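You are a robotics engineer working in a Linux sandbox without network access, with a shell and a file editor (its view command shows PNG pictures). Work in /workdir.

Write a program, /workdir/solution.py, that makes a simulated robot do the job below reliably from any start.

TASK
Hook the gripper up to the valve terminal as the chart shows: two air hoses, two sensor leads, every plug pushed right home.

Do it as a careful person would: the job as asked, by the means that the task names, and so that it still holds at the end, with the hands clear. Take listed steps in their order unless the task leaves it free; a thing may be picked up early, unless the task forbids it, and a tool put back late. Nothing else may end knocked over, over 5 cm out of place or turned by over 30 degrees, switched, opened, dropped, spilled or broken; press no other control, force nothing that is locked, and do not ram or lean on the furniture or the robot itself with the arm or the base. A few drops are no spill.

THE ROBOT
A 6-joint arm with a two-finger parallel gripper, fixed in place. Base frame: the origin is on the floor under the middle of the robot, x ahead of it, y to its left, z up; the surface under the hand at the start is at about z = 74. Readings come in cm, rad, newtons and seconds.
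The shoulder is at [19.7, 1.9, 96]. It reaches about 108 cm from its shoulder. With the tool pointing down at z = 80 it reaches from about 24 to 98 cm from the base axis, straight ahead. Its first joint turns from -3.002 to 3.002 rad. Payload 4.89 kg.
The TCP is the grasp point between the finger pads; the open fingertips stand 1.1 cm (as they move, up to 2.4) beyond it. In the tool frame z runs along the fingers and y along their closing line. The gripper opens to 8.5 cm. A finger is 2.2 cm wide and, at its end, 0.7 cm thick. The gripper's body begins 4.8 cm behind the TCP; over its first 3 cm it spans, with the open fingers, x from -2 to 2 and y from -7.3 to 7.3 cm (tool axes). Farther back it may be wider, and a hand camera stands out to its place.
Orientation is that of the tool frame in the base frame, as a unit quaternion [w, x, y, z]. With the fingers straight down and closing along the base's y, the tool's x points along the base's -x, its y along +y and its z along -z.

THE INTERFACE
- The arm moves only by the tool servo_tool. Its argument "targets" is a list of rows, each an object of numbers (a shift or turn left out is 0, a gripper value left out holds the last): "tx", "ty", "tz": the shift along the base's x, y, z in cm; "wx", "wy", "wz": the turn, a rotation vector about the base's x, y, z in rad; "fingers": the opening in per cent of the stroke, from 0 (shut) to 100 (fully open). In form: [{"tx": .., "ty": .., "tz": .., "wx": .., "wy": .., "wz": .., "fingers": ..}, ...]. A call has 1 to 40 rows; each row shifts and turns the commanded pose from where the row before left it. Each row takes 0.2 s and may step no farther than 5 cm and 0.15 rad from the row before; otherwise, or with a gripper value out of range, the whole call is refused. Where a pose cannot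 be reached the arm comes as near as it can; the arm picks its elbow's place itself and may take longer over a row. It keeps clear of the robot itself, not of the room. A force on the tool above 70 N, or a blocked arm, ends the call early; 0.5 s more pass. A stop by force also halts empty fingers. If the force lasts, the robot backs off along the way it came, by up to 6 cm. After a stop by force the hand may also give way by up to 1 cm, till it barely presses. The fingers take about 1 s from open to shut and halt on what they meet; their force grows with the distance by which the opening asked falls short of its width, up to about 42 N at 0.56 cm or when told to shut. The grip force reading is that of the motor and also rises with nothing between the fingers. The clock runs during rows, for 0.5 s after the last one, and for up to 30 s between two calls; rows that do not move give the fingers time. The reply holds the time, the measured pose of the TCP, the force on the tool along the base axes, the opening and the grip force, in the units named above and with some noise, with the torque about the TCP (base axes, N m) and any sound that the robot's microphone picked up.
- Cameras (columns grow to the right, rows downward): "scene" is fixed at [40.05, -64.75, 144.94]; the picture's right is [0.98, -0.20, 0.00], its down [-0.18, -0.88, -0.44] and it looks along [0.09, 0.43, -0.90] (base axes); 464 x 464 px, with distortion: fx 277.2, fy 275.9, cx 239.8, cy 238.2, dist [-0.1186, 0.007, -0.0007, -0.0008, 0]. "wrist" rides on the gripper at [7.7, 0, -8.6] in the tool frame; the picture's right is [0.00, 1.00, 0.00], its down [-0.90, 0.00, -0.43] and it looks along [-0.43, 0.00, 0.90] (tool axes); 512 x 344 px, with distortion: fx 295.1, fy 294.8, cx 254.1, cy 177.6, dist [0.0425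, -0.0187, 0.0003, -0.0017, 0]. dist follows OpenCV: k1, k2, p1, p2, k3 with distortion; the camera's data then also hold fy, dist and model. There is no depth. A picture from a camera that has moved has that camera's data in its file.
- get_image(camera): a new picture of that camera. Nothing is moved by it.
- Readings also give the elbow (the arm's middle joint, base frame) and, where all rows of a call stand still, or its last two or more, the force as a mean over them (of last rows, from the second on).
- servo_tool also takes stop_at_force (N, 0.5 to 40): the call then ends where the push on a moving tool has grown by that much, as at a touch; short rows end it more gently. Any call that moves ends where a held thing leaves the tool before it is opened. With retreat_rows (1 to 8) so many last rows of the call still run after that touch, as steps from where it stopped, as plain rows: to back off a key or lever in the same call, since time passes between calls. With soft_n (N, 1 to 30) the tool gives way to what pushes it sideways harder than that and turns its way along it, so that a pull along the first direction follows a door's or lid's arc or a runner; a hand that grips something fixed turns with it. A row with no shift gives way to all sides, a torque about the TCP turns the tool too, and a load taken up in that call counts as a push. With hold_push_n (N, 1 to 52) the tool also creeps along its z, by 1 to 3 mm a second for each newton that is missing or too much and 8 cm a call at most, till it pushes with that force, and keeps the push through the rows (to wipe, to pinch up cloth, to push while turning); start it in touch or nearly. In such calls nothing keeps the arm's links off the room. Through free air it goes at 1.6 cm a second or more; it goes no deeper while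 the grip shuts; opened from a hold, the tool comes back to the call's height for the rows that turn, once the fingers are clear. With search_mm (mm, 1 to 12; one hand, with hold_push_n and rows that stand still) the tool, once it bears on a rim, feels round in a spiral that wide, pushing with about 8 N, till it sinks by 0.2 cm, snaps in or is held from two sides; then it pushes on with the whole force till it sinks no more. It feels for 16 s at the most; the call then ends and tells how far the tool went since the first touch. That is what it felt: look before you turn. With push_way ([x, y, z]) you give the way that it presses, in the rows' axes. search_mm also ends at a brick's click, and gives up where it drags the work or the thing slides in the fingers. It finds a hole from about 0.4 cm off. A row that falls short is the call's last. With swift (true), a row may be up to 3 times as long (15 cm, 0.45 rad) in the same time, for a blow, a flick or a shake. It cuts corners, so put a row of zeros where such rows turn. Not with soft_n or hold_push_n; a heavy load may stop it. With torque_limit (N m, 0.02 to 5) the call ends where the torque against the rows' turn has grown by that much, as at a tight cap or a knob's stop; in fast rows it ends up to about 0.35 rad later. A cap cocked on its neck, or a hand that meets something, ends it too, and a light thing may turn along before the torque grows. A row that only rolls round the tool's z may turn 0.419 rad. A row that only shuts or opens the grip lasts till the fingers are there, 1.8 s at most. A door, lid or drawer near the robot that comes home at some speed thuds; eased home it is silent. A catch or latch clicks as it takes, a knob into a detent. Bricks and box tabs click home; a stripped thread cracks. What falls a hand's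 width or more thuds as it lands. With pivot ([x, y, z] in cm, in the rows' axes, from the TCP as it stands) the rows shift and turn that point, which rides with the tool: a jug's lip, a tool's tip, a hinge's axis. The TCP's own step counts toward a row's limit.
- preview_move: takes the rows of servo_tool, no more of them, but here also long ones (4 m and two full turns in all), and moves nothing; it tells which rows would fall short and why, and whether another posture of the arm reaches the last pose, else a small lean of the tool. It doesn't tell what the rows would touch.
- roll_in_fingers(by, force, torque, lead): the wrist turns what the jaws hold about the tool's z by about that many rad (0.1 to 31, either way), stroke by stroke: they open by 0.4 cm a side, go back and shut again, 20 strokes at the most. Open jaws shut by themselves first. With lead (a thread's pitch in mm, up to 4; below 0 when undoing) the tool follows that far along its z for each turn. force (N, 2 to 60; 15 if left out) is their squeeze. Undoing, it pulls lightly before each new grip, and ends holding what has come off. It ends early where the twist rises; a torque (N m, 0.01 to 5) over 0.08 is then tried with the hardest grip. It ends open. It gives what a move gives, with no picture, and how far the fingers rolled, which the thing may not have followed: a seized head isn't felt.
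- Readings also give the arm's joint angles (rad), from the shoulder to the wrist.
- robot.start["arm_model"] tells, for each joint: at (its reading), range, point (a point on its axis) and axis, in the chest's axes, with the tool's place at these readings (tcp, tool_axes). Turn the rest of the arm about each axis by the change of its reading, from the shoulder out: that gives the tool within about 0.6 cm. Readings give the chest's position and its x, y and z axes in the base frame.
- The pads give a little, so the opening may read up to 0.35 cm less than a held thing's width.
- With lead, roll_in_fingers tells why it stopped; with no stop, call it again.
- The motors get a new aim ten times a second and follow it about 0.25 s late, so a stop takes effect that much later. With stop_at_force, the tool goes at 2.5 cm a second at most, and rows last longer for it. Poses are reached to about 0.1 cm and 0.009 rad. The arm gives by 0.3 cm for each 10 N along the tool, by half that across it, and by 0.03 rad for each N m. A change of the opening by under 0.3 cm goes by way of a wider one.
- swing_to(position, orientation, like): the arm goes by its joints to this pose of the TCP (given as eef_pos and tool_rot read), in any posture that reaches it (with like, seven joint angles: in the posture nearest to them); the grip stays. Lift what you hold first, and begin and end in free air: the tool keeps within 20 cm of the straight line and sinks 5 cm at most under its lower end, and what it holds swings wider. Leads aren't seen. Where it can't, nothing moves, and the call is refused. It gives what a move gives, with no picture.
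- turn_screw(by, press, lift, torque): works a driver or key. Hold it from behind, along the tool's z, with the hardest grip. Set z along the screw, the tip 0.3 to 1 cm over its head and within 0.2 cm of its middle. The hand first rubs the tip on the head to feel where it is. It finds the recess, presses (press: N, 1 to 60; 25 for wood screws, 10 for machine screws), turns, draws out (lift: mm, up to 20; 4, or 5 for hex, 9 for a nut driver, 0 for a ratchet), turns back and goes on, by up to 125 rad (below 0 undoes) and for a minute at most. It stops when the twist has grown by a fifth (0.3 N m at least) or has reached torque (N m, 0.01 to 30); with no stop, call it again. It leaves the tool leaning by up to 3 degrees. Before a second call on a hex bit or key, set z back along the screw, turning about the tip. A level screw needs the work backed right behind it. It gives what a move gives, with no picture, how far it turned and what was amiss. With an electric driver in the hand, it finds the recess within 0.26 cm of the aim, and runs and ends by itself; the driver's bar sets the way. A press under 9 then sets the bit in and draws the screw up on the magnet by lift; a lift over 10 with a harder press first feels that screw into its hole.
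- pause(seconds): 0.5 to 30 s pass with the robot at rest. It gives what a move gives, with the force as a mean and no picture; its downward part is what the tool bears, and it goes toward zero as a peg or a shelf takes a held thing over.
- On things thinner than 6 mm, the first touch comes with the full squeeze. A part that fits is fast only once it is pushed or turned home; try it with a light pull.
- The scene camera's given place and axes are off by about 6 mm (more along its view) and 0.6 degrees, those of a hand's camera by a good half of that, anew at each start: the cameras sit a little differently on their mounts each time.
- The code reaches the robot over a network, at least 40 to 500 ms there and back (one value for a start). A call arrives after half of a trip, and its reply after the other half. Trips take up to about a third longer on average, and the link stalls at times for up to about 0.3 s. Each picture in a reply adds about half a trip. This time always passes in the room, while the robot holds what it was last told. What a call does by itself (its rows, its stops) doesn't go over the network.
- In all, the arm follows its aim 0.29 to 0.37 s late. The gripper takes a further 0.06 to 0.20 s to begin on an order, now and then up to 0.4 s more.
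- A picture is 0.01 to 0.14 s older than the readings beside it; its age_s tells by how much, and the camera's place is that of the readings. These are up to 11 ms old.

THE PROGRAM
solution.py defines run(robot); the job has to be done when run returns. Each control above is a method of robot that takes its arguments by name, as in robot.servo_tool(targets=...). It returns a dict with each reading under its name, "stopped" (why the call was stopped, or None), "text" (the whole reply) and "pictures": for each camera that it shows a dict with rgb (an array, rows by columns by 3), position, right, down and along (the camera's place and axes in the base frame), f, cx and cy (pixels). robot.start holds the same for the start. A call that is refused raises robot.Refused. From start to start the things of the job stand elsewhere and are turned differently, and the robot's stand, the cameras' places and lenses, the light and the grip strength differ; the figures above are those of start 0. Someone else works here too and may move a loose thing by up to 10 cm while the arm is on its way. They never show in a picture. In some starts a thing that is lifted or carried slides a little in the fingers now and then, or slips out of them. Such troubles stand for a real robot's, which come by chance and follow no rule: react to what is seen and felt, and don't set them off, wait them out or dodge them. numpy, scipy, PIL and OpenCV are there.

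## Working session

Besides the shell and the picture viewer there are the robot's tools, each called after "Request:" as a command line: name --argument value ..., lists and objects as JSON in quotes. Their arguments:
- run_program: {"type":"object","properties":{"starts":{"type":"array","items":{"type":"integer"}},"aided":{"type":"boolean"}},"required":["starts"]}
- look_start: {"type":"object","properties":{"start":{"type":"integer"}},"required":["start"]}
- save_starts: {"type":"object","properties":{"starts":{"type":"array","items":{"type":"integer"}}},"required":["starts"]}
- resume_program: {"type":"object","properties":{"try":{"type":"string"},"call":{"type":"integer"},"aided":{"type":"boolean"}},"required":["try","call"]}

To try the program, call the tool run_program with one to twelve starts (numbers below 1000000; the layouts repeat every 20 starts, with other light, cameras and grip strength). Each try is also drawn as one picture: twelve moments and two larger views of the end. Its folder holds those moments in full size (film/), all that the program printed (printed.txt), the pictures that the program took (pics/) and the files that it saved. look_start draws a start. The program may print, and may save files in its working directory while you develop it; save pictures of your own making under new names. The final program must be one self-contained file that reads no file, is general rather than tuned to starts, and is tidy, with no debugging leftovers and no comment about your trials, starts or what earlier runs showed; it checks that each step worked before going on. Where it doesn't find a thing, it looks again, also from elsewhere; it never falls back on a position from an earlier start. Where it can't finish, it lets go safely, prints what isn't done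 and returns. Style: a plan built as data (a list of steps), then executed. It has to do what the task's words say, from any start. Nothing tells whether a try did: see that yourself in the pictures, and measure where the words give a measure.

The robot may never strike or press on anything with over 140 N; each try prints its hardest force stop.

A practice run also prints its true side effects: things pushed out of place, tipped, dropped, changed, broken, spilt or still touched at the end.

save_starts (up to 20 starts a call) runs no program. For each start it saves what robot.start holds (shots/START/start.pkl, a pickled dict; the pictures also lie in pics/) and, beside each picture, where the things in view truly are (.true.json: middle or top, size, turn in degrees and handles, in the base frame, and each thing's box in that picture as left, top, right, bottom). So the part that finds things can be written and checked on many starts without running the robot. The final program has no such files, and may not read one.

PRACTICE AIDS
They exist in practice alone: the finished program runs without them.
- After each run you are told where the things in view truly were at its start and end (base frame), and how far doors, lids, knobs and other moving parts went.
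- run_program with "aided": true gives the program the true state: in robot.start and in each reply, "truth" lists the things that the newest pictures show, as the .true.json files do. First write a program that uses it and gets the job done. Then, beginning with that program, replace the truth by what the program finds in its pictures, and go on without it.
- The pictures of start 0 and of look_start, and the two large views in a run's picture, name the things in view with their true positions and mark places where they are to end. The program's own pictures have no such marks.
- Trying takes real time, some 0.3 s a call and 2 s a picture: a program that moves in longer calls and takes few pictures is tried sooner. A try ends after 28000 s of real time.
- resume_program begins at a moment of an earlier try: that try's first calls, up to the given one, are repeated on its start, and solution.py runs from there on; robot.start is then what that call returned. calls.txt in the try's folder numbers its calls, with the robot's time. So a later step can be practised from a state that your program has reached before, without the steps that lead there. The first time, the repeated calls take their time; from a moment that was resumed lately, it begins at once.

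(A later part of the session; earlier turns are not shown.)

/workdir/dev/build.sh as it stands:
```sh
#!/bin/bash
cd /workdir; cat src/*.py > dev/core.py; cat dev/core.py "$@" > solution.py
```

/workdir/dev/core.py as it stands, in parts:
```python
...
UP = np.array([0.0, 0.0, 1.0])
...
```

Request:
run_program --starts '[238,201,240,242,243,244]'

```text
start 238: the program ran to its end; ended at 787 s after 385 calls; force stops 0; side effects: none; picture: runs/040_start238/film.png
truly, at the start (base frame, cm): yellow sensor lead middle [61.1, 2.5, 74.2]; yellow plug middle [74.8, -0.5, 74.6], turned -112.0 degrees; yellow plug middle [73.0, -4.9, 74.6], turned -112.0 degrees; blue air hose middle [52.8, -5.2, 74.3]; blue plug middle [64.8, -5.0, 74.7], turned -100.0 degrees; blue plug middle [63.9, -9.7, 74.7], turned -100.0 degrees; red air hose middle [29.3, -45.3, 74.3]; red plug middle [39.6, -50.9, 74.7], turned -128.0 degrees; red plug middle [37.0, -54.8, 74.7], turned -131.0 degrees; green sensor lead middle [19.7, -46.7, 74.3]; green plug middle [29.7, -56.2, 74.6], turned -138.0 degrees; green plug middle [26.4, -59.0, 74.6], turned -142.0 degrees
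truly, at the end (base frame, cm): yellow sensor lead middle [48.4, -24.9, 76.2]; yellow plug middle [66.5, -23.1, 78.5], turned -135.0 degrees; yellow plug middle [46.8, -42.7, 78.5], turned -135.0 degrees; blue air hose middle [47.4, -26.7, 76.9]; blue plug middle [61.4, -28.1, 78.5], turned -135.0 degrees; blue plug middle [49.4, -40.2, 78.5], turned -135.0 degrees; red air hose middle [47.9, -25.7, 76.4]; red plug middle [58.8, -30.7, 78.5], turned -135.0 degrees; red plug middle [51.9, -37.6, 78.5], turned -135.0 degrees; green sensor lead middle [46.1, -27.0, 76.4]; green plug middle [63.9, -25.6, 78.5], turned -135.0 degrees; green plug middle [44.3, -45.2, 78.5], turned -136.0 degrees; hook-up chart middle [81.9, -51.2, 92.8], turned -128.0 degrees
All eight plugs are home.

start 201: the program ran to its end; ended at 989 s after 444 calls; force stops 0; side effects: none; picture: runs/040_start201/film.png
truly, at the start (base frame, cm): yellow sensor lead middle [88.6, -0.6, 74.3]; yellow plug middle [94.9, -13.1, 74.6], turned -163.0 degrees; yellow plug middle [90.3, -14.5, 74.6], turned -163.0 degrees; blue air hose middle [71.6, -5.0, 74.3]; blue plug middle [79.4, -14.2, 74.7], turned -151.0 degrees; blue plug middle [75.2, -16.5, 74.7], turned -151.0 degrees; red air hose middle [39.6, -51.0, 74.3]; red plug middle [49.2, -56.7, 74.7], turned -119.0 degrees; red plug middle [46.9, -60.9, 74.7], turned -119.0 degrees; green sensor lead middle [20.4, -43.0, 74.3]; green plug middle [33.4, -48.3, 74.6], turned -122.0 degrees; green plug middle [30.8, -52.4, 74.6], turned -122.0 degrees
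truly, at the end (base frame, cm): yellow sensor lead middle [54.0, -23.2, 77.5]; yellow plug middle [70.0, -19.5, 78.5], turned -136.0 degrees; yellow plug middle [50.3, -39.2, 78.5], turned -135.0 degrees; blue air hose middle [51.0, -23.1, 76.9]; blue plug middle [64.9, -24.6, 78.5], turned -135.0 degrees; blue plug middle [52.9, -36.6, 78.5], turned -135.0 degrees; red air hose middle [52.3, -21.5, 76.5]; red plug middle [62.4, -27.1, 78.5], turned -135.0 degrees; red plug middle [55.4, -34.1, 78.5], turned -135.0 degrees; green sensor lead middle [49.5, -23.7, 77.0]; green plug middle [67.5, -22.1, 78.5], turned -135.0 degrees; green plug middle [47.8, -41.7, 78.5], turned -135.0 degrees; hook-up chart middle [86.9, -42.9, 92.8], turned -144.0 degrees
All eight plugs are home.

start 240: the program ran to its end; ended at 836 s after 397 calls; force stops 0; side effects: none; picture: runs/040_start240/film.png
truly, at the start (base frame, cm): yellow sensor lead middle [59.4, -18.4, 74.3]; yellow plug middle [72.4, -23.4, 74.6], turned -121.0 degrees; yellow plug middle [69.9, -27.5, 74.6], turned -121.0 degrees; blue air hose middle [38.5, -17.7, 74.3]; blue plug middle [50.2, -20.5, 74.7], turned -115.0 degrees; blue plug middle [48.2, -24.9, 74.7], turned -115.0 degrees; red air hose middle [21.6, -38.1, 74.3]; red plug middle [33.4, -39.5, 74.7], turned -108.0 degrees; red plug middle [31.9, -44.1, 74.7], turned -108.0 degrees; green sensor lead middle [23.6, -52.9, 74.3]; green plug middle [30.0, -65.4, 74.6], turned -163.0 degrees; green plug middle [25.4, -66.8, 74.6], turned -163.0 degrees
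truly, at the end (base frame, cm): yellow sensor lead middle [41.2, -32.0, 76.3]; yellow plug middle [59.4, -30.1, 78.5], turned -135.0 degrees; yellow plug middle [39.7, -49.8, 78.5], turned -135.0 degrees; blue air hose middle [40.4, -33.6, 76.8]; blue plug middle [54.3, -35.2, 78.5], turned -135.0 degrees; blue plug middle [42.3, -47.2, 78.5], turned -135.0 degrees; red air hose middle [40.5, -33.0, 76.4]; red plug middle [51.8, -37.8, 78.5], turned -135.0 degrees; red plug middle [44.8, -44.7, 78.5], turned -135.0 degrees; green sensor lead middle [39.3, -35.1, 77.1]; green plug middle [56.8, -32.7, 78.5], turned -135.0 degrees; green plug middle [37.2, -52.3, 78.5], turned -135.0 degrees; hook-up chart middle [72.9, -56.5, 92.8], turned -146.0 degrees
All eight plugs are home.

start 242: the program ran to its end; ended at 783 s after 385 calls; force stops 0; side effects: none; picture: runs/040_start242/film.png
truly, at the start (base frame, cm): yellow sensor lead middle [69.2, -1.6, 74.3]; yellow plug middle [79.8, -6.9, 74.6], turned -97.0 degrees; yellow plug middle [79.2, -11.6, 74.6], turned -97.0 degrees; blue air hose middle [53.1, -1.7, 74.2]; blue plug middle [63.9, -6.9, 74.7], turned -127.0 degrees; blue plug middle [61.0, -10.8, 74.7], turned -127.0 degrees; red air hose middle [31.2, -31.7, 74.5]; red plug middle [43.0, -34.2, 74.7], turned -112.0 degrees; red plug middle [40.9, -38.6, 74.7], turned -114.0 degrees; green sensor lead middle [30.8, -41.2, 74.3]
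truly, at the end (base frame, cm): yellow sensor lead middle [53.2, -21.0, 76.9]; yellow plug middle [70.0, -19.5, 78.5], turned -135.0 degrees; yellow plug middle [50.3, -39.2, 78.5], turned -135.0 degrees; blue air hose middle [51.1, -23.0, 76.8]; blue plug middle [64.9, -24.6, 78.5], turned -135.0 degrees; blue plug middle [52.9, -36.6, 78.5], turned -135.0 degrees; red air hose middle [50.8, -22.7, 76.4]; red plug middle [62.4, -27.2, 78.5], turned -135.0 degrees; red plug middle [55.4, -34.1, 78.5], turned -135.0 degrees; green sensor lead middle [49.3, -23.7, 76.9]; green plug middle [67.4, -22.1, 78.5], turned -134.0 degrees; green plug middle [47.8, -41.7, 78.5], turned -135.0 degrees; hook-up chart middle [85.4, -43.6, 92.8], turned -124.0 degrees
All eight plugs are home.

start 243: the program ran to its end; ended at 970 s after 435 calls; force stops 0; side effects: none; picture: runs/040_start243/film.png
truly, at the start (base frame, cm): yellow sensor lead middle [68.2, -1.9, 74.3]; yellow plug middle [77.7, -12.1, 74.6], turned -147.0 degrees; yellow plug middle [73.7, -14.8, 74.7], turned -147.0 degrees; blue air hose middle [69.0, -10.7, 74.4]; blue plug middle [68.9, -22.8, 74.7], turned -171.0 degrees; red air hose middle [25.2, -39.0, 74.4]; red plug middle [32.9, -48.1, 74.7], turned -151.0 degrees; red plug middle [28.7, -50.4, 74.7], turned -152.0 degrees; green sensor lead middle [25.7, -48.6, 74.3]; green plug middle [37.4, -56.3, 74.6], turned -133.0 degrees; green plug middle [34.1, -59.8, 74.6], turned -133.0 degrees; hook-up chart middle [77.6, -53.3, 92.8], turned -145.0 degrees
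truly, at the end (base frame, cm): yellow sensor lead middle [46.6, -31.0, 78.3]; yellow plug middle [62.9, -26.6, 78.5], turned -135.0 degrees; yellow plug middle [43.3, -46.2, 78.5], turned -136.0 degrees; blue air hose middle [44.8, -32.0, 78.4]; blue plug middle [45.8, -43.7, 78.5], turned -135.0 degrees; blue plug middle [57.8, -31.7, 78.5], turned 45.0 degrees; red air hose middle [44.0, -29.6, 76.3]; red plug middle [55.3, -34.2, 78.5], turned -135.0 degrees; red plug middle [48.4, -41.1, 78.5], turned -135.0 degrees; green sensor lead middle [42.3, -30.9, 76.6]; green plug middle [60.4, -29.1, 78.5], turned -135.0 degrees; green plug middle [40.7, -48.8, 78.5], turned -135.0 degrees; hook-up chart middle [77.6, -53.3, 92.8], turned -145.0 degrees
All eight plugs are home.

start 244: the program ran to its end; ended at 864 s after 390 calls; force stops 0; side effects: none; picture: runs/040_start244/film.png
truly, at the start (base frame, cm): yellow sensor lead middle [79.5, -16.2, 74.3]; blue air hose middle [58.3, -8.2, 74.3]; blue plug middle [70.2, -7.7, 74.7], turned -99.0 degrees; blue plug middle [69.5, -12.4, 74.7], turned -99.0 degrees; red air hose middle [27.8, -39.2, 74.3]; red plug middle [39.7, -40.4, 74.7], turned -107.0 degrees; red plug middle [38.3, -45.0, 74.7], turned -107.0 degrees; green sensor lead middle [28.9, -54.8, 74.3]; green plug middle [42.4, -58.6, 74.6], turned -116.0 degrees; green plug middle [40.3, -63.0, 74.6], turned -116.0 degrees; hook-up chart middle [76.4, -54.1, 92.8], turned -130.0 degrees
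truly, at the end (base frame, cm): yellow sensor lead middle [52.6, -20.7, 76.6]; yellow plug middle [70.0, -19.5, 78.5], turned -135.0 degrees; yellow plug middle [50.3, -39.2, 78.5], turned -135.0 degrees; blue air hose middle [51.0, -23.1, 76.9]; blue plug middle [64.9, -24.6, 78.5], turned -135.0 degrees; blue plug middle [52.9, -36.6, 78.5], turned -135.0 degrees; red air hose middle [50.9, -22.6, 76.4]; red plug middle [62.4, -27.2, 78.5], turned -135.0 degrees; red plug middle [55.4, -34.1, 78.5], turned -135.0 degrees; green sensor lead middle [52.2, -26.8, 77.3]; green plug middle [67.5, -22.1, 78.5], turned -135.0 degrees; green plug middle [47.8, -41.7, 78.5], turned -135.0 degrees; hook-up chart middle [76.4, -54.1, 92.8], turned -130.0 degrees
All eight plugs are home.
```

```bash
cd /workdir; dev/build.sh; cat > dev/t22.py <<'E'
import sys,pickle,glob,numpy as np
for d in sorted(glob.glob(f'/workdir/runs/{sys.argv[1]}')):
    L=pickle.load(open(d+'/log.pkl','rb')); G=L['gaps']; order=['S1','S2','OPEN','CLOSE','A','B','IN 1','IN 2']
    print(d[-12:])
    for i in range(0,len(G),8):
        g=dict(G[i:i+8]); print('   gaps',' '.join(f'{g[p]:5.2f}' for p in order))
    t=L['txt']; k=max(i for i,l in enumerate(t) if 'FIRMED UP' in l); j=max(i for i,l in enumerate(t[:k]) if l.startswith('   press'))
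    print('   F after grip',[ [round(x) for x in eval(l.split(' F ')[1].split(' pic')[0])] for l in t[j+1:k] if l.startswith('   grip')])
    for l in t[j+1:]:
        if not l.startswith('   grip'): print(l[:170])
E
python3 dev/t22.py '040_*'
```

```text
040_start201
   gaps  0.01  0.01 -0.05 -0.10 -0.12 -0.10 -0.09 -0.04
   gaps -0.00 -0.01 -0.05 -0.09 -0.10 -0.10 -0.07 -0.04
   F after grip [[-2, -3, 0], [0, 0, 1], [-4, 0, 1], [-2, 0, 1], [0, 0, 2], [-3, -3, 0], [0, -3, 2], [-3, 1, 0]]
   FIRMED UP
040_start238
   gaps -0.05 -0.06 -0.10 -0.13 -0.13 -0.13 -0.08 -0.08
   gaps -0.03 -0.04 -0.08 -0.12 -0.11 -0.09 -0.05 -0.04
   F after grip [[-2, -2, 1], [-2, -2, 0], [1, 1, 0], [-2, -2, 0], [0, -1, 0], [0, 1, 0], [-4, 1, 0], [0, -1, 0]]
   FIRMED UP
040_start240
   gaps -0.05 -0.00 -0.08 -0.13 -0.14 -0.13 -0.10 -0.08
   gaps -0.08 -0.09 -0.13 -0.14 -0.16 -0.14 -0.10 -0.10
   F after grip [[-1, -1, -1], [-3, 1, 1], [0, 0, 0], [-3, 0, 1], [-3, 0, 0], [0, -1, 0], [0, 0, 0], [0, 0, 1]]
   FIRMED UP
040_start242
   gaps -0.00 -0.01 -0.08 -0.09 -0.11 -0.08 -0.04 -0.04
   gaps -0.02 -0.07 -0.09 -0.11 -0.12 -0.10 -0.06 -0.06
   F after grip [[0, 0, 0], [-1, 4, 1], [0, 0, 0], [-1, 3, 1], [3, 2, 1], [-3, -2, 0], [4, 1, -2], [3, 1, 0]]
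   FIRMED UP
040_start243
   gaps -0.05 -0.06 -0.09 -0.12 -0.12 -0.08 -0.06 -0.04
   gaps -0.08 -0.11 -0.14 -0.15 -0.17 -0.13 -0.09 -0.07
   F after grip [[-4, 2, 0], [0, 0, 0], [-1, 0, -1], [0, 0, 0], [4, 0, -1], [0, 0, 0], [-2, -3, -1], [0, 0, 0]]
   FIRMED UP
040_start244
   gaps -0.00 -0.01 -0.08 -0.10 -0.11 -0.10 -0.03 -0.06
   gaps -0.02 -0.02 -0.07 -0.11 -0.11 -0.10 -0.04 -0.05
   F after grip [[0, 0, 0], [1, 0, 0], [3, -1, 0], [0, 4, 0], [0, 0, 0], [0, -1, 0], [0, 0, -1], [-1, 0, 1]]
   FIRMED UP
```

```bash
cd /workdir; dev/build.sh; cmp solution.py dev/core.py && echo "clean build"; grep -nE "pickle|truth|imwrite|LOG|[^_]open\(" solution.py; awk 'length>120' solution.py | wc -l; md5sum solution.py; cp solution.py old/final_candidate_2.py; sed -n 1,38p solution.py
```

```text
clean build
0
7cbddc5d0a1c2050d3e1b0eb38393afb  solution.py
"""Hooks the gripper up to the valve terminal: two air hoses and two sensor leads.

The wrist camera finds the ports and the plugs. Each plug is picked from the table, pushed into
its port and tried with a light pull. At the end each is pushed once more, and a last look checks
that all sit right home. A plug that the hand cannot get at is first towed or lifted into the open,
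by its body or by its cable.
Lengths are in cm and angles in degrees; heights count from the table top.
"""

import collections
import functools
import itertools

import cv2
import numpy as np
from scipy import ndimage
from scipy.optimize import least_squares
from scipy.spatial.transform import Rotation

# The chart: each lead's colour and the two ports that it joins.
CHART = {
    "red": ("CLOSE", "A"),
    "blue": ("OPEN", "B"),
    "yellow": ("S1", "IN 1"),
    "green": ("S2", "IN 2"),
}

# Each step is a method of Job with its arguments. The plan ends at the first inspection that is
# passed; a later round connects only the plugs that are not yet home.
ROUND = [
    ("connect", "red"),
    ("connect", "blue"),
    ("connect", "yellow"),
    ("connect", "green"),
    ("firm_up",),
    ("inspect",),
]
PLAN = [("survey",), *ROUND, *ROUND, *ROUND]
```

Request:
run_program --starts '[260,261,262,264,265,266,267,268,269,270]'

```text
start 260: the program ran to its end; ended at 814 s after 362 calls; force stops 0; side effects: none; picture: runs/041_start260/film.png
truly, at the start (base frame, cm): yellow sensor lead middle [59.4, -18.4, 74.3]; yellow plug middle [69.9, -27.6, 74.6], turned -121.0 degrees; blue air hose middle [38.5, -17.7, 74.3]; blue plug middle [50.2, -20.5, 74.7], turned -115.0 degrees; blue plug middle [48.2, -24.9, 74.7], turned -115.0 degrees; red air hose middle [21.6, -38.1, 74.3]; red plug middle [33.4, -39.5, 74.7], turned -108.0 degrees; red plug middle [31.9, -44.1, 74.7], turned -108.0 degrees; green sensor lead middle [23.6, -53.0, 74.3]; green plug middle [30.0, -65.4, 74.6], turned -163.0 degrees; green plug middle [25.4, -66.8, 74.6], turned -163.0 degrees
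truly, at the end (base frame, cm): yellow sensor lead middle [41.2, -32.1, 76.3]; yellow plug middle [59.4, -30.1, 78.5], turned -135.0 degrees; yellow plug middle [39.7, -49.8, 78.5], turned -135.0 degrees; blue air hose middle [40.3, -33.7, 76.8]; blue plug middle [54.3, -35.2, 78.5], turned -135.0 degrees; blue plug middle [42.3, -47.2, 78.5], turned -135.0 degrees; red air hose middle [40.5, -33.0, 76.4]; red plug middle [51.8, -37.8, 78.5], turned -135.0 degrees; red plug middle [44.8, -44.7, 78.5], turned -135.0 degrees; green sensor lead middle [39.4, -34.9, 77.3]; green plug middle [56.8, -32.7, 78.5], turned -135.0 degrees; green plug middle [37.2, -52.3, 78.5], turned -135.0 degrees; hook-up chart middle [72.9, -56.5, 92.8], turned -146.0 degrees
All eight plugs are home.

start 261: the program ran to its end; ended at 989 s after 452 calls; force stops 0; side effects: none; picture: runs/041_start261/film.png
truly, at the start (base frame, cm): yellow sensor lead middle [88.6, -0.6, 74.3]; yellow plug middle [94.9, -13.1, 74.6], turned -163.0 degrees; yellow plug middle [90.3, -14.5, 74.6], turned -163.0 degrees; blue air hose middle [71.6, -5.0, 74.3]; blue plug middle [79.4, -14.2, 74.7], turned -151.0 degrees; blue plug middle [75.2, -16.5, 74.7], turned -151.0 degrees; red air hose middle [39.6, -51.0, 74.3]; green sensor lead middle [20.4, -43.0, 74.3]
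truly, at the end (base frame, cm): yellow sensor lead middle [52.5, -21.0, 76.5]; yellow plug middle [70.0, -19.5, 78.5], turned 45.0 degrees; yellow plug middle [50.4, -39.2, 78.5], turned -135.0 degrees; blue air hose middle [51.1, -23.0, 76.8]; blue plug middle [64.9, -24.6, 78.5], turned -135.0 degrees; blue plug middle [52.9, -36.6, 78.5], turned -135.0 degrees; red air hose middle [52.1, -21.6, 76.5]; red plug middle [62.4, -27.2, 78.5], turned -135.0 degrees; red plug middle [55.4, -34.1, 78.5], turned -135.0 degrees; green sensor lead middle [49.3, -23.7, 76.9]; green plug middle [67.5, -22.1, 78.5], turned -135.0 degrees; green plug middle [47.8, -41.7, 78.5], turned -135.0 degrees; hook-up chart middle [86.9, -42.9, 92.8], turned -144.0 degrees
trying again: the plug slipped out of the fingers
trying again: the plug slipped out of the fingers
All eight plugs are home.

start 262: the program ran to its end; ended at 784 s after 351 calls; force stops 0; side effects: none; picture: runs/041_start262/film.png
truly, at the start (base frame, cm): yellow sensor lead middle [69.2, -1.6, 74.3]; yellow plug middle [79.2, -11.6, 74.6], turned -97.0 degrees; blue air hose middle [53.1, -1.7, 74.2]; blue plug middle [63.9, -6.9, 74.7], turned -127.0 degrees; blue plug middle [61.0, -10.8, 74.7], turned -127.0 degrees; red air hose middle [31.2, -31.7, 74.5]; green sensor lead middle [30.8, -41.2, 74.3]
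truly, at the end (base frame, cm): yellow sensor lead middle [53.2, -21.0, 76.9]; yellow plug middle [70.0, -19.5, 78.5], turned -135.0 degrees; yellow plug middle [50.3, -39.2, 78.5], turned -135.0 degrees; blue air hose middle [51.0, -23.0, 76.8]; blue plug middle [64.9, -24.6, 78.5], turned -135.0 degrees; blue plug middle [52.9, -36.6, 78.5], turned -135.0 degrees; red air hose middle [50.8, -22.6, 76.4]; red plug middle [62.4, -27.2, 78.5], turned -135.0 degrees; red plug middle [55.4, -34.1, 78.5], turned -135.0 degrees; green sensor lead middle [49.6, -23.6, 76.5]; green plug middle [67.5, -22.1, 78.5], turned -135.0 degrees; green plug middle [47.8, -41.7, 78.5], turned -135.0 degrees; hook-up chart middle [85.4, -43.6, 92.8], turned -124.0 degrees
All eight plugs are home.

start 264: the program ran to its end; ended at 848 s after 355 calls; force stops 0; side effects: none; picture: runs/041_start264/film.png
truly, at the start (base frame, cm): yellow sensor lead middle [79.5, -16.2, 74.3]; yellow plug middle [89.1, -24.2, 74.6], turned -118.0 degrees; yellow plug middle [86.9, -28.5, 74.6], turned -118.0 degrees; blue air hose middle [58.3, -8.2, 74.3]; blue plug middle [70.2, -7.7, 74.7], turned -99.0 degrees; blue plug middle [69.5, -12.4, 74.7], turned -99.0 degrees; red air hose middle [27.8, -39.2, 74.3]; red plug middle [39.7, -40.4, 74.7], turned -107.0 degrees; red plug middle [38.3, -45.0, 74.7], turned -107.0 degrees; green sensor lead middle [28.9, -54.8, 74.3]; green plug middle [42.4, -58.6, 74.6], turned -116.0 degrees; green plug middle [40.3, -63.0, 74.6], turned -116.0 degrees
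truly, at the end (base frame, cm): yellow sensor lead middle [52.6, -20.7, 76.6]; yellow plug middle [70.0, -19.5, 78.5], turned -135.0 degrees; yellow plug middle [50.3, -39.2, 78.5], turned -135.0 degrees; blue air hose middle [50.9, -23.1, 76.9]; blue plug middle [64.9, -24.6, 78.5], turned -135.0 degrees; blue plug middle [52.9, -36.6, 78.5], turned -135.0 degrees; red air hose middle [50.9, -22.5, 76.5]; red plug middle [62.4, -27.1, 78.5], turned -135.0 degrees; red plug middle [55.4, -34.1, 78.6], turned -135.0 degrees; green sensor lead middle [50.2, -24.9, 78.3]; green plug middle [47.8, -41.7, 78.5], turned 44.0 degrees; green plug middle [67.5, -22.1, 78.5], turned -135.0 degrees; hook-up chart middle [76.4, -54.1, 92.8], turned -130.0 degrees
All eight plugs are home.

start 265: the program ran to its end; ended at 859 s after 379 calls; force stops 0; side effects: none; picture: runs/041_start265/film.png
truly, at the start (base frame, cm): yellow sensor lead middle [91.9, -9.0, 74.3]; yellow plug middle [98.5, -21.3, 74.6], turned -162.0 degrees; yellow plug middle [93.9, -22.8, 74.6], turned -162.0 degrees; blue air hose middle [71.8, -12.0, 74.3]; blue plug middle [82.6, -17.2, 74.7], turned -127.0 degrees; blue plug middle [79.7, -21.0, 74.7], turned -127.0 degrees; red air hose middle [38.5, -33.8, 74.3]; red plug middle [48.0, -41.0, 74.7], turned -138.0 degrees; red plug middle [44.4, -44.1, 74.7], turned -138.0 degrees; green sensor lead middle [36.9, -58.0, 74.3]; green plug middle [48.7, -65.4, 74.6], turned -132.0 degrees; green plug middle [45.5, -69.0, 74.6], turned -132.0 degrees
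truly, at the end (base frame, cm): yellow sensor lead middle [58.9, -28.5, 76.3]; yellow plug middle [77.1, -26.6, 78.5], turned -135.0 degrees; yellow plug middle [57.4, -46.2, 78.5], turned -135.0 degrees; blue air hose middle [58.1, -30.0, 76.8]; blue plug middle [72.0, -31.7, 78.5], turned -135.0 degrees; blue plug middle [60.0, -43.7, 78.5], turned -135.0 degrees; red air hose middle [58.4, -29.3, 76.4]; red plug middle [69.4, -34.2, 78.5], turned -135.0 degrees; red plug middle [62.5, -41.2, 78.5], turned -135.0 degrees; green sensor lead middle [56.8, -31.7, 77.0]; green plug middle [74.5, -29.1, 78.5], turned -135.0 degrees; green plug middle [54.9, -48.8, 78.5], turned -135.0 degrees; hook-up chart middle [92.0, -55.7, 92.8], turned -133.0 degrees
All eight plugs are home.

start 266: the program ran to its end; ended at 926 s after 427 calls; force stops 0; side effects: none; picture: runs/041_start266/film.png
truly, at the start (base frame, cm): yellow sensor lead middle [76.3, -22.0, 74.3]; yellow plug middle [88.4, -28.9, 74.6], turned -130.0 degrees; yellow plug middle [85.4, -32.6, 74.6], turned -130.0 degrees; blue air hose middle [61.8, -25.6, 74.3]; blue plug middle [73.7, -27.3, 74.7], turned -109.0 degrees; blue plug middle [72.1, -31.8, 74.7], turned -109.0 degrees; red air hose middle [43.4, -59.9, 74.6]
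truly, at the end (base frame, cm): yellow sensor lead middle [59.0, -35.3, 76.6]; yellow plug middle [77.1, -33.7, 78.5], turned -135.0 degrees; yellow plug middle [57.4, -53.3, 78.5], turned -135.0 degrees; blue air hose middle [57.7, -37.7, 76.8]; blue plug middle [72.0, -38.8, 78.5], turned -135.0 degrees; blue plug middle [60.0, -50.8, 78.5], turned -135.0 degrees; red air hose middle [58.3, -36.5, 76.2]; red plug middle [69.4, -41.3, 78.5], turned -135.0 degrees; red plug middle [62.5, -48.2, 78.5], turned -135.0 degrees; green sensor lead middle [56.7, -38.1, 76.9]; green plug middle [74.5, -36.2, 78.5], turned -135.0 degrees; green plug middle [54.9, -55.9, 78.5], turned -135.0 degrees; hook-up chart middle [87.6, -63.0, 92.8], turned -126.0 degrees
All eight plugs are home.

start 267: the program ran to its end; ended at 955 s after 411 calls; force stops 0; side effects: none; picture: runs/041_start267/film.png
truly, at the start (base frame, cm): yellow sensor lead middle [80.8, -5.3, 74.3]; yellow plug middle [91.1, -14.8, 74.6], turned -142.0 degrees; yellow plug middle [87.3, -17.7, 74.6], turned -142.0 degrees; blue air hose middle [58.5, -15.1, 74.3]; blue plug middle [67.3, -23.2, 74.7], turned -144.0 degrees; blue plug middle [63.5, -26.0, 74.7], turned -144.0 degrees; red air hose middle [32.4, -41.1, 74.3]; red plug middle [40.4, -50.0, 74.7], turned -150.0 degrees; red plug middle [36.3, -52.4, 74.7], turned -150.0 degrees; green sensor lead middle [23.2, -60.6, 74.3]; green plug middle [37.1, -62.5, 74.6], turned -108.0 degrees; green plug middle [35.6, -67.1, 74.6], turned -108.0 degrees
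truly, at the end (base frame, cm): yellow sensor lead middle [55.5, -32.6, 77.7]; yellow plug middle [70.0, -26.6, 78.5], turned 45.0 degrees; yellow plug middle [50.3, -46.2, 78.5], turned 47.0 degrees; blue air hose middle [51.1, -30.0, 76.8]; blue plug middle [64.9, -31.7, 78.5], turned -135.0 degrees; blue plug middle [52.9, -43.7, 78.5], turned -135.0 degrees; red air hose middle [51.2, -29.3, 76.4]; red plug middle [62.4, -34.2, 78.5], turned -135.0 degrees; red plug middle [55.4, -41.2, 78.5], turned -135.0 degrees; green sensor lead middle [51.7, -34.0, 78.4]; green plug middle [67.5, -29.1, 78.5], turned -135.0 degrees; green plug middle [47.8, -48.8, 78.5], turned -135.0 degrees; hook-up chart middle [79.1, -58.4, 92.8], turned -127.0 degrees
All eight plugs are home.

start 268: the program ran to its end; ended at 991 s after 461 calls; force stops 0; side effects: none; picture: runs/041_start268/film.png
truly, at the start (base frame, cm): yellow sensor lead middle [82.7, -12.1, 74.3]; yellow plug middle [91.3, -23.1, 74.6], turned -152.0 degrees; yellow plug middle [87.1, -25.4, 74.6], turned -152.0 degrees; blue air hose middle [72.7, -28.4, 74.3]; blue plug middle [84.4, -30.8, 74.7], turned -113.0 degrees; blue plug middle [82.5, -35.3, 74.7], turned -113.0 degrees; red air hose middle [33.0, -44.5, 74.3]; red plug middle [44.2, -48.7, 74.7], turned -122.0 degrees; red plug middle [41.6, -52.7, 74.7], turned -122.0 degrees; green sensor lead middle [45.6, -65.1, 74.3]; green plug middle [50.4, -78.2, 74.6], turned -170.0 degrees; green plug middle [45.7, -79.1, 74.6], turned -170.0 degrees
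truly, at the end (base frame, cm): yellow sensor lead middle [56.3, -39.1, 77.3]; yellow plug middle [53.9, -56.8, 78.5], turned -135.0 degrees; yellow plug middle [73.5, -37.2, 78.5], turned 45.0 degrees; blue air hose middle [54.4, -40.9, 77.0]; blue plug middle [68.4, -42.3, 78.5], turned -135.0 degrees; blue plug middle [56.4, -54.3, 78.5], turned -135.0 degrees; red air hose middle [54.5, -40.2, 76.5]; red plug middle [65.9, -44.8, 78.5], turned -135.0 degrees; red plug middle [59.0, -51.8, 78.5], turned -135.0 degrees; green sensor lead middle [53.5, -40.9, 76.6]; green plug middle [71.0, -39.7, 78.5], turned -135.0 degrees; green plug middle [51.3, -59.4, 78.5], turned -135.0 degrees; hook-up chart middle [85.2, -59.9, 92.8], turned -133.0 degrees
trying again: the fingers closed on nothing
trying again: the fingers closed on nothing
All eight plugs are home.

start 269: the program ran to its end; ended at 892 s after 397 calls; force stops 0; side effects: none; picture: runs/041_start269/film.png
truly, at the start (base frame, cm): yellow sensor lead middle [67.0, -7.6, 74.3]; yellow plug middle [74.2, -19.6, 74.6], turned -159.0 degrees; yellow plug middle [69.7, -21.3, 74.6], turned -159.0 degrees; blue air hose middle [46.4, -9.9, 74.3]; blue plug middle [57.7, -13.8, 74.7], turned -121.0 degrees; blue plug middle [55.3, -18.0, 74.7], turned -120.0 degrees; red air hose middle [28.1, -32.0, 74.3]; red plug middle [34.5, -42.1, 74.7], turned -159.0 degrees; red plug middle [30.0, -43.8, 74.7], turned -159.0 degrees; green sensor lead middle [21.2, -46.1, 74.3]; green plug middle [32.1, -54.8, 74.6], turned -170.0 degrees; green plug middle [27.3, -55.7, 74.6], turned -170.0 degrees
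truly, at the end (base frame, cm): yellow sensor lead middle [41.4, -24.9, 76.2]; yellow plug middle [59.4, -23.1, 78.5], turned -135.0 degrees; yellow plug middle [39.7, -42.7, 78.5], turned -135.0 degrees; blue air hose middle [40.5, -26.5, 76.8]; blue plug middle [54.3, -28.1, 78.5], turned -135.0 degrees; blue plug middle [42.3, -40.2, 78.5], turned -135.0 degrees; red air hose middle [40.8, -25.7, 76.4]; red plug middle [51.7, -30.7, 78.5], turned -135.0 degrees; red plug middle [44.8, -37.6, 78.5], turned -135.0 degrees; green sensor lead middle [38.3, -28.2, 76.5]; green plug middle [56.8, -25.6, 78.5], turned -135.0 degrees; green plug middle [37.2, -45.2, 78.5], turned -135.0 degrees; hook-up chart middle [72.8, -46.4, 92.8], turned -123.0 degrees
trying again: the plug slipped out of the fingers
All eight plugs are home.

start 270: the program ran to its end; ended at 1076 s after 484 calls; force stops 0; side effects: none; picture: runs/041_start270/film.png
truly, at the start (base frame, cm): yellow sensor lead middle [84.2, -11.1, 74.3]; blue air hose middle [71.4, -14.8, 74.3]; blue plug middle [83.4, -14.4, 74.7], turned -99.0 degrees; blue plug middle [82.6, -19.1, 74.7], turned -99.0 degrees; red air hose middle [38.9, -43.3, 74.3]; red plug middle [50.4, -46.4, 74.7], turned -117.0 degrees; red plug middle [48.3, -50.7, 74.7], turned -117.0 degrees; green sensor lead middle [37.3, -73.7, 74.3]
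truly, at the end (base frame, cm): yellow sensor lead middle [61.9, -28.6, 77.9]; yellow plug middle [77.1, -26.6, 78.5], turned -135.0 degrees; yellow plug middle [57.4, -46.3, 78.5], turned -135.0 degrees; blue air hose middle [58.1, -30.6, 76.7]; blue plug middle [72.0, -31.7, 78.5], turned -135.0 degrees; blue plug middle [59.9, -43.7, 78.5], turned -135.0 degrees; red air hose middle [58.4, -29.3, 76.4]; red plug middle [69.4, -34.2, 78.5], turned -135.0 degrees; red plug middle [62.5, -41.2, 78.5], turned -135.0 degrees; green sensor lead middle [57.9, -32.8, 78.1]; green plug middle [74.5, -29.1, 78.5], turned -135.0 degrees; green plug middle [54.9, -48.8, 78.5], turned 45.0 degrees; hook-up chart middle [89.3, -51.2, 92.8], turned -132.0 degrees
All eight plugs are home.
```

Request:
run_program --starts '[263,271,272,273,274,275,276,277,278,279]'

```text
start 263: the program ran to its end; ended at 1057 s after 480 calls; force stops 0; side effects: none; picture: runs/042_start263/film.png
truly, at the start (base frame, cm): yellow sensor lead middle [68.2, -1.9, 74.3]; yellow plug middle [77.7, -12.1, 74.6], turned -147.0 degrees; yellow plug middle [73.7, -14.8, 74.7], turned -147.0 degrees; blue air hose middle [69.0, -10.7, 74.4]; blue plug middle [73.6, -21.8, 74.7], turned -167.0 degrees; blue plug middle [68.9, -22.8, 74.7], turned -171.0 degrees; red air hose middle [25.2, -39.0, 74.4]; red plug middle [32.9, -48.1, 74.7], turned -151.0 degrees; red plug middle [28.7, -50.4, 74.7], turned -152.0 degrees; green sensor lead middle [25.7, -48.6, 74.3]; green plug middle [37.4, -56.3, 74.6], turned -133.0 degrees; green plug middle [34.1, -59.8, 74.6], turned -133.0 degrees
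truly, at the end (base frame, cm): yellow sensor lead middle [48.2, -33.0, 79.2]; yellow plug middle [62.9, -26.6, 78.5], turned -134.0 degrees; yellow plug middle [43.3, -46.2, 78.5], turned -137.0 degrees; blue air hose middle [46.2, -32.1, 78.4]; blue plug middle [45.8, -43.7, 78.5], turned -135.0 degrees; blue plug middle [57.8, -31.7, 78.5], turned 45.0 degrees; red air hose middle [43.6, -30.0, 76.2]; red plug middle [55.3, -34.2, 78.5], turned -135.0 degrees; red plug middle [48.4, -41.2, 78.5], turned -135.0 degrees; green sensor lead middle [42.6, -30.6, 76.3]; green plug middle [60.4, -29.1, 78.5], turned -134.0 degrees; green plug middle [40.7, -48.8, 78.5], turned -135.0 degrees; hook-up chart middle [77.6, -53.3, 92.8], turned -145.0 degrees
trying again: the yellow lead caught on something or slipped from the fingers
trying again: the blue lead caught on something or slipped from the fingers
trying again: the blue plug did not lie flat, so it is laid down and taken anew
trying again: the yellow plug did not lie flat, so it is laid down and taken anew
All eight plugs are home.

start 271: the program ran to its end; ended at 873 s after 383 calls; force stops 0; side effects: none; picture: runs/042_start271/film.png
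truly, at the start (base frame, cm): yellow sensor lead middle [80.6, -21.0, 74.3]; yellow plug middle [93.0, -27.6, 74.6], turned -128.0 degrees; yellow plug middle [90.0, -31.4, 74.6], turned -128.0 degrees; blue air hose middle [57.9, -23.8, 74.3]; blue plug middle [63.5, -34.5, 74.7], turned -163.0 degrees; blue plug middle [58.9, -35.8, 74.7], turned -163.0 degrees; red air hose middle [30.0, -49.5, 74.3]; red plug middle [39.6, -56.6, 74.7], turned -138.0 degrees; red plug middle [36.1, -59.8, 74.7], turned -138.0 degrees; green sensor lead middle [29.2, -74.6, 74.3]; green plug middle [42.5, -79.0, 74.6], turned -118.0 degrees; green plug middle [40.2, -83.2, 74.6], turned -118.0 degrees
truly, at the end (base frame, cm): yellow sensor lead middle [48.4, -38.9, 76.4]; yellow plug middle [66.5, -37.2, 78.5], turned -135.0 degrees; yellow plug middle [46.8, -56.8, 78.5], turned -135.0 degrees; blue air hose middle [47.7, -40.5, 76.9]; blue plug middle [61.4, -42.3, 78.5], turned -135.0 degrees; blue plug middle [49.4, -54.3, 78.5], turned -135.0 degrees; red air hose middle [47.4, -40.2, 76.5]; red plug middle [58.8, -44.8, 78.5], turned -135.0 degrees; red plug middle [51.9, -51.8, 78.5], turned -135.0 degrees; green sensor lead middle [46.7, -42.4, 78.3]; green plug middle [44.3, -59.4, 78.5], turned 44.0 degrees; green plug middle [63.9, -39.7, 78.5], turned -134.0 degrees; hook-up chart middle [77.9, -69.2, 92.8], turned -133.0 degrees
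All eight plugs are home.

start 272: the program ran to its end; ended at 981 s after 413 calls; force stops 0; side effects: none; picture: runs/042_start272/film.png
truly, at the start (base frame, cm): yellow sensor lead middle [62.7, -11.9, 74.3]; yellow plug middle [71.6, -22.8, 74.6], turned -150.0 degrees; yellow plug middle [67.4, -25.1, 74.6], turned -150.0 degrees; blue air hose middle [52.3, -8.1, 74.1]; blue plug middle [62.9, -13.7, 74.7], turned -128.0 degrees; blue plug middle [59.9, -17.4, 74.7], turned -130.0 degrees; red air hose middle [32.7, -48.1, 74.3]; red plug middle [39.9, -57.6, 74.7], turned -154.0 degrees; red plug middle [35.5, -59.7, 74.7], turned -154.0 degrees; green sensor lead middle [28.0, -72.0, 74.3]; green plug middle [42.0, -71.5, 74.6], turned -98.0 degrees; green plug middle [41.3, -76.2, 74.6], turned -98.0 degrees
truly, at the end (base frame, cm): yellow sensor lead middle [48.4, -31.9, 76.3]; yellow plug middle [66.5, -30.1, 78.5], turned -135.0 degrees; yellow plug middle [46.8, -49.8, 78.5], turned -135.0 degrees; blue air hose middle [47.5, -33.7, 76.8]; blue plug middle [61.4, -35.2, 78.5], turned -135.0 degrees; blue plug middle [49.3, -47.2, 78.5], turned -135.0 degrees; red air hose middle [47.9, -32.8, 76.4]; red plug middle [58.8, -37.8, 78.5], turned -135.0 degrees; red plug middle [51.9, -44.7, 78.5], turned -135.0 degrees; green sensor lead middle [47.6, -36.3, 77.9]; green plug middle [63.9, -32.7, 78.5], turned -135.0 degrees; green plug middle [44.3, -52.3, 78.5], turned 45.0 degrees; hook-up chart middle [77.5, -61.4, 92.8], turned -138.0 degrees
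All eight plugs are home.

start 273: the program ran to its end; ended at 960 s after 407 calls; force stops 0; side effects: none; picture: runs/042_start273/film.png
truly, at the start (base frame, cm): yellow sensor lead middle [68.8, -18.6, 74.3]; yellow plug middle [82.7, -20.8, 74.6], turned -109.0 degrees; yellow plug middle [81.1, -25.3, 74.6], turned -109.0 degrees; blue air hose middle [55.7, -15.6, 74.4]; blue plug middle [67.5, -18.0, 74.7], turned -112.0 degrees; blue plug middle [65.6, -22.5, 74.7], turned -113.0 degrees; red air hose middle [24.6, -49.7, 74.3]; red plug middle [36.6, -48.9, 74.7], turned -98.0 degrees; red plug middle [35.9, -53.7, 74.7], turned -98.0 degrees; green sensor lead middle [21.9, -61.5, 74.3]; green plug middle [34.6, -67.3, 74.6], turned -125.0 degrees; green plug middle [31.9, -71.3, 74.6], turned -125.0 degrees
truly, at the end (base frame, cm): yellow sensor lead middle [48.4, -32.7, 76.5]; yellow plug middle [66.5, -30.1, 78.5], turned -135.0 degrees; yellow plug middle [46.8, -49.8, 78.5], turned -135.0 degrees; blue air hose middle [47.7, -33.4, 76.7]; blue plug middle [61.3, -35.2, 78.4], turned -135.0 degrees; blue plug middle [49.3, -47.2, 78.5], turned -135.0 degrees; red air hose middle [47.4, -33.1, 76.4]; red plug middle [58.8, -37.8, 78.5], turned -135.0 degrees; red plug middle [51.9, -44.7, 78.5], turned -135.0 degrees; green sensor lead middle [46.4, -35.3, 77.2]; green plug middle [44.3, -52.3, 78.5], turned 45.0 degrees; green plug middle [63.9, -32.7, 78.5], turned -135.0 degrees; hook-up chart middle [77.8, -58.2, 92.8], turned -123.0 degrees
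All eight plugs are home.

start 274: the program ran to its end; ended at 988 s after 396 calls; force stops 0; side effects: none; picture: runs/042_start274/film.png
truly, at the start (base frame, cm): yellow sensor lead middle [92.3, -12.2, 74.3]; yellow plug middle [103.6, -20.6, 74.6], turned -137.0 degrees; yellow plug middle [100.1, -23.9, 74.6], turned -137.0 degrees; blue air hose middle [79.7, -14.3, 74.3]; blue plug middle [89.4, -21.4, 74.7], turned -138.0 degrees; blue plug middle [85.9, -24.7, 74.7], turned -138.0 degrees; red air hose middle [40.2, -41.8, 74.3]; red plug middle [51.7, -45.3, 74.7], turned -119.0 degrees; red plug middle [49.4, -49.5, 74.7], turned -119.0 degrees; green sensor lead middle [37.1, -66.9, 74.3]; green plug middle [51.0, -68.0, 74.6], turned -104.0 degrees; green plug middle [49.8, -72.6, 74.6], turned -104.0 degrees; t-nut middle [9.2, -71.4, 75.4], turned -49.0 degrees
truly, at the end (base frame, cm): yellow sensor lead middle [58.8, -28.5, 76.3]; yellow plug middle [77.1, -26.6, 78.5], turned -135.0 degrees; yellow plug middle [57.4, -46.2, 78.5], turned -135.0 degrees; blue air hose middle [58.1, -30.1, 76.7]; blue plug middle [72.0, -31.7, 78.5], turned -135.0 degrees; blue plug middle [60.0, -43.7, 78.5], turned -135.0 degrees; red air hose middle [58.2, -29.5, 76.3]; red plug middle [69.4, -34.2, 78.5], turned -135.0 degrees; red plug middle [62.5, -41.2, 78.5], turned -135.0 degrees; green sensor lead middle [59.2, -33.4, 77.0]; green plug middle [74.5, -29.1, 78.5], turned -134.0 degrees; green plug middle [54.9, -48.8, 78.5], turned -135.0 degrees; hook-up chart middle [90.6, -49.6, 92.8], turned -123.0 degrees
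All eight plugs are home.

start 275: the program ran to its end; ended at 802 s after 344 calls; force stops 0; side effects: none; picture: runs/042_start275/film.png
truly, at the start (base frame, cm): yellow sensor lead middle [68.4, -12.2, 74.2]; yellow plug middle [81.8, -16.1, 74.6], turned -116.0 degrees; yellow plug middle [79.7, -20.4, 74.6], turned -116.0 degrees; blue air hose middle [63.2, -23.2, 74.3]; blue plug middle [72.9, -30.3, 74.7], turned -137.0 degrees; blue plug middle [69.4, -33.5, 74.7], turned -137.0 degrees; red air hose middle [37.0, -48.9, 74.3]; red plug middle [43.3, -59.1, 74.7], turned -160.0 degrees; red plug middle [38.8, -60.7, 74.7], turned -160.0 degrees; green sensor lead middle [31.2, -69.1, 74.3]; green plug middle [45.2, -70.1, 74.6], turned -104.0 degrees; green plug middle [44.0, -74.7, 74.6], turned -104.0 degrees
truly, at the end (base frame, cm): yellow sensor lead middle [55.5, -39.1, 76.2]; yellow plug middle [73.5, -37.2, 78.5], turned -135.0 degrees; yellow plug middle [53.9, -56.9, 78.5], turned -135.0 degrees; blue air hose middle [54.5, -40.7, 76.8]; blue plug middle [68.4, -42.3, 78.5], turned -135.0 degrees; blue plug middle [56.4, -54.3, 78.5], turned -135.0 degrees; red air hose middle [55.0, -39.8, 76.4]; red plug middle [65.9, -44.8, 78.5], turned -135.0 degrees; red plug middle [59.0, -51.8, 78.5], turned -135.0 degrees; green sensor lead middle [53.1, -41.2, 76.5]; green plug middle [71.0, -39.7, 78.5], turned -135.0 degrees; green plug middle [51.3, -59.4, 78.5], turned -135.0 degrees; hook-up chart middle [83.0, -71.0, 92.8], turned -131.0 degrees
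trying again: the plug slipped out of the fingers
All eight plugs are home.

start 276: the program ran to its end; ended at 1019 s after 454 calls; force stops 0; side effects: none; picture: runs/042_start276/film.png
truly, at the start (base frame, cm): yellow sensor lead middle [83.6, -1.3, 74.3]; yellow plug middle [88.5, -14.4, 74.6], turned -149.0 degrees; blue air hose middle [68.5, -8.7, 74.3]; blue plug middle [79.7, -13.1, 74.7], turned -123.0 degrees; blue plug middle [77.1, -17.1, 74.7], turned -123.0 degrees; red air hose middle [38.7, -31.4, 74.3]; green sensor lead middle [34.2, -56.0, 74.3]
truly, at the end (base frame, cm): yellow sensor lead middle [55.0, -25.2, 77.5]; yellow plug middle [70.0, -19.5, 78.5], turned 44.0 degrees; yellow plug middle [50.3, -39.2, 78.5], turned 45.0 degrees; blue air hose middle [51.0, -23.0, 76.8]; blue plug middle [64.9, -24.6, 78.5], turned -135.0 degrees; blue plug middle [52.9, -36.6, 78.5], turned -135.0 degrees; red air hose middle [51.3, -22.2, 76.4]; red plug middle [62.4, -27.2, 78.5], turned -135.0 degrees; red plug middle [55.4, -34.1, 78.5], turned -135.0 degrees; green sensor lead middle [49.4, -24.3, 76.9]; green plug middle [67.4, -22.1, 78.5], turned -135.0 degrees; green plug middle [47.8, -41.7, 78.5], turned -135.0 degrees; hook-up chart middle [80.7, -45.0, 92.8], turned -127.0 degrees
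All eight plugs are home.

start 277: the program ran to its end; ended at 934 s after 415 calls; force stops 0; side effects: none; picture: runs/042_start277/film.png
truly, at the start (base frame, cm): yellow sensor lead middle [90.5, -8.2, 74.3]; yellow plug middle [95.8, -21.2, 74.6], turned -168.0 degrees; yellow plug middle [91.2, -22.2, 74.6], turned -168.0 degrees; blue air hose middle [70.0, -18.0, 74.3]; blue plug middle [76.6, -28.0, 74.7], turned -157.0 degrees; blue plug middle [72.2, -29.8, 74.7], turned -157.0 degrees; red air hose middle [44.9, -47.4, 74.3]; red plug middle [51.4, -57.4, 74.7], turned -158.0 degrees; red plug middle [47.0, -59.1, 74.7], turned -158.0 degrees; green sensor lead middle [40.7, -73.3, 74.3]
truly, at the end (base frame, cm): yellow sensor lead middle [62.6, -31.9, 76.2]; yellow plug middle [80.6, -30.1, 78.5], turned -135.0 degrees; yellow plug middle [60.9, -49.8, 78.5], turned -135.0 degrees; blue air hose middle [61.7, -33.6, 76.7]; blue plug middle [75.5, -35.2, 78.5], turned -134.0 degrees; blue plug middle [63.5, -47.2, 78.5], turned -135.0 degrees; red air hose middle [63.3, -32.3, 76.2]; red plug middle [73.0, -37.8, 78.5], turned -135.0 degrees; red plug middle [66.0, -44.7, 78.5], turned -135.0 degrees; green sensor lead middle [62.0, -36.7, 77.6]; green plug middle [78.1, -32.7, 78.5], turned -135.0 degrees; green plug middle [58.4, -52.3, 78.5], turned -135.0 degrees; hook-up chart middle [97.2, -57.5, 92.8], turned -129.0 degrees
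All eight plugs are home.

start 278: the program ran to its end; ended at 846 s after 352 calls; force stops 0; side effects: none; picture: runs/042_start278/film.png
truly, at the start (base frame, cm): yellow sensor lead middle [61.1, 2.5, 74.2]; yellow plug middle [74.8, -0.5, 74.6], turned -112.0 degrees; yellow plug middle [73.0, -4.9, 74.6], turned -112.0 degrees; blue air hose middle [52.8, -5.2, 74.3]; blue plug middle [64.8, -5.0, 74.7], turned -100.0 degrees; blue plug middle [63.9, -9.7, 74.7], turned -100.0 degrees; red air hose middle [29.3, -45.3, 74.3]; red plug middle [39.6, -50.9, 74.7], turned -128.0 degrees; red plug middle [37.0, -54.8, 74.7], turned -131.0 degrees; green sensor lead middle [19.7, -46.7, 74.3]; green plug middle [29.7, -56.2, 74.6], turned -138.0 degrees; green plug middle [26.4, -59.0, 74.6], turned -142.0 degrees
truly, at the end (base frame, cm): yellow sensor lead middle [48.3, -25.0, 76.2]; yellow plug middle [66.5, -23.1, 78.5], turned -135.0 degrees; yellow plug middle [46.8, -42.7, 78.5], turned -135.0 degrees; blue air hose middle [47.5, -26.6, 76.7]; blue plug middle [61.4, -28.1, 78.5], turned -135.0 degrees; blue plug middle [49.4, -40.2, 78.5], turned -135.0 degrees; red air hose middle [47.8, -25.8, 76.3]; red plug middle [58.8, -30.7, 78.5], turned -135.0 degrees; red plug middle [51.9, -37.6, 78.5], turned -135.0 degrees; green sensor lead middle [46.2, -27.0, 76.2]; green plug middle [63.9, -25.6, 78.5], turned -135.0 degrees; green plug middle [44.3, -45.3, 78.5], turned -135.0 degrees; hook-up chart middle [81.9, -51.2, 92.8], turned -128.0 degrees
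All eight plugs are home.

start 279: the program ran to its end; ended at 832 s after 357 calls; force stops 0; side effects: none; picture: runs/042_start279/film.png
truly, at the start (base frame, cm): yellow sensor lead middle [67.7, -10.8, 74.3]; yellow plug middle [79.7, -17.9, 74.6], turned -131.0 degrees; yellow plug middle [76.6, -21.6, 74.6], turned -131.0 degrees; blue air hose middle [52.6, -15.0, 74.3]; blue plug middle [60.6, -24.0, 74.7], turned -150.0 degrees; blue plug middle [56.4, -26.4, 74.7], turned -150.0 degrees; red air hose middle [28.6, -29.4, 74.3]; red plug middle [34.1, -40.0, 74.7], turned -164.0 degrees; red plug middle [29.5, -41.3, 74.7], turned -164.0 degrees; green sensor lead middle [10.0, -57.3, 74.3]; green plug middle [23.9, -58.8, 74.6], turned -106.0 degrees; green plug middle [22.6, -63.4, 74.6], turned -106.0 degrees; hook-up chart middle [73.8, -51.3, 92.8], turned -132.0 degrees
truly, at the end (base frame, cm): yellow sensor lead middle [44.8, -28.4, 76.3]; yellow plug middle [62.9, -26.6, 78.5], turned -135.0 degrees; yellow plug middle [43.3, -46.2, 78.5], turned -135.0 degrees; blue air hose middle [44.1, -30.0, 76.9]; blue plug middle [57.8, -31.7, 78.5], turned -135.0 degrees; blue plug middle [45.8, -43.7, 78.5], turned -135.0 degrees; red air hose middle [44.2, -29.3, 76.4]; red plug middle [55.3, -34.2, 78.5], turned -135.0 degrees; red plug middle [48.4, -41.2, 78.5], turned -135.0 degrees; green sensor lead middle [42.4, -30.8, 76.4]; green plug middle [60.4, -29.1, 78.5], turned -135.0 degrees; green plug middle [40.7, -48.8, 78.5], turned -135.0 degrees; hook-up chart middle [73.8, -51.3, 92.8], turned -132.0 degrees
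All eight plugs are home.
```

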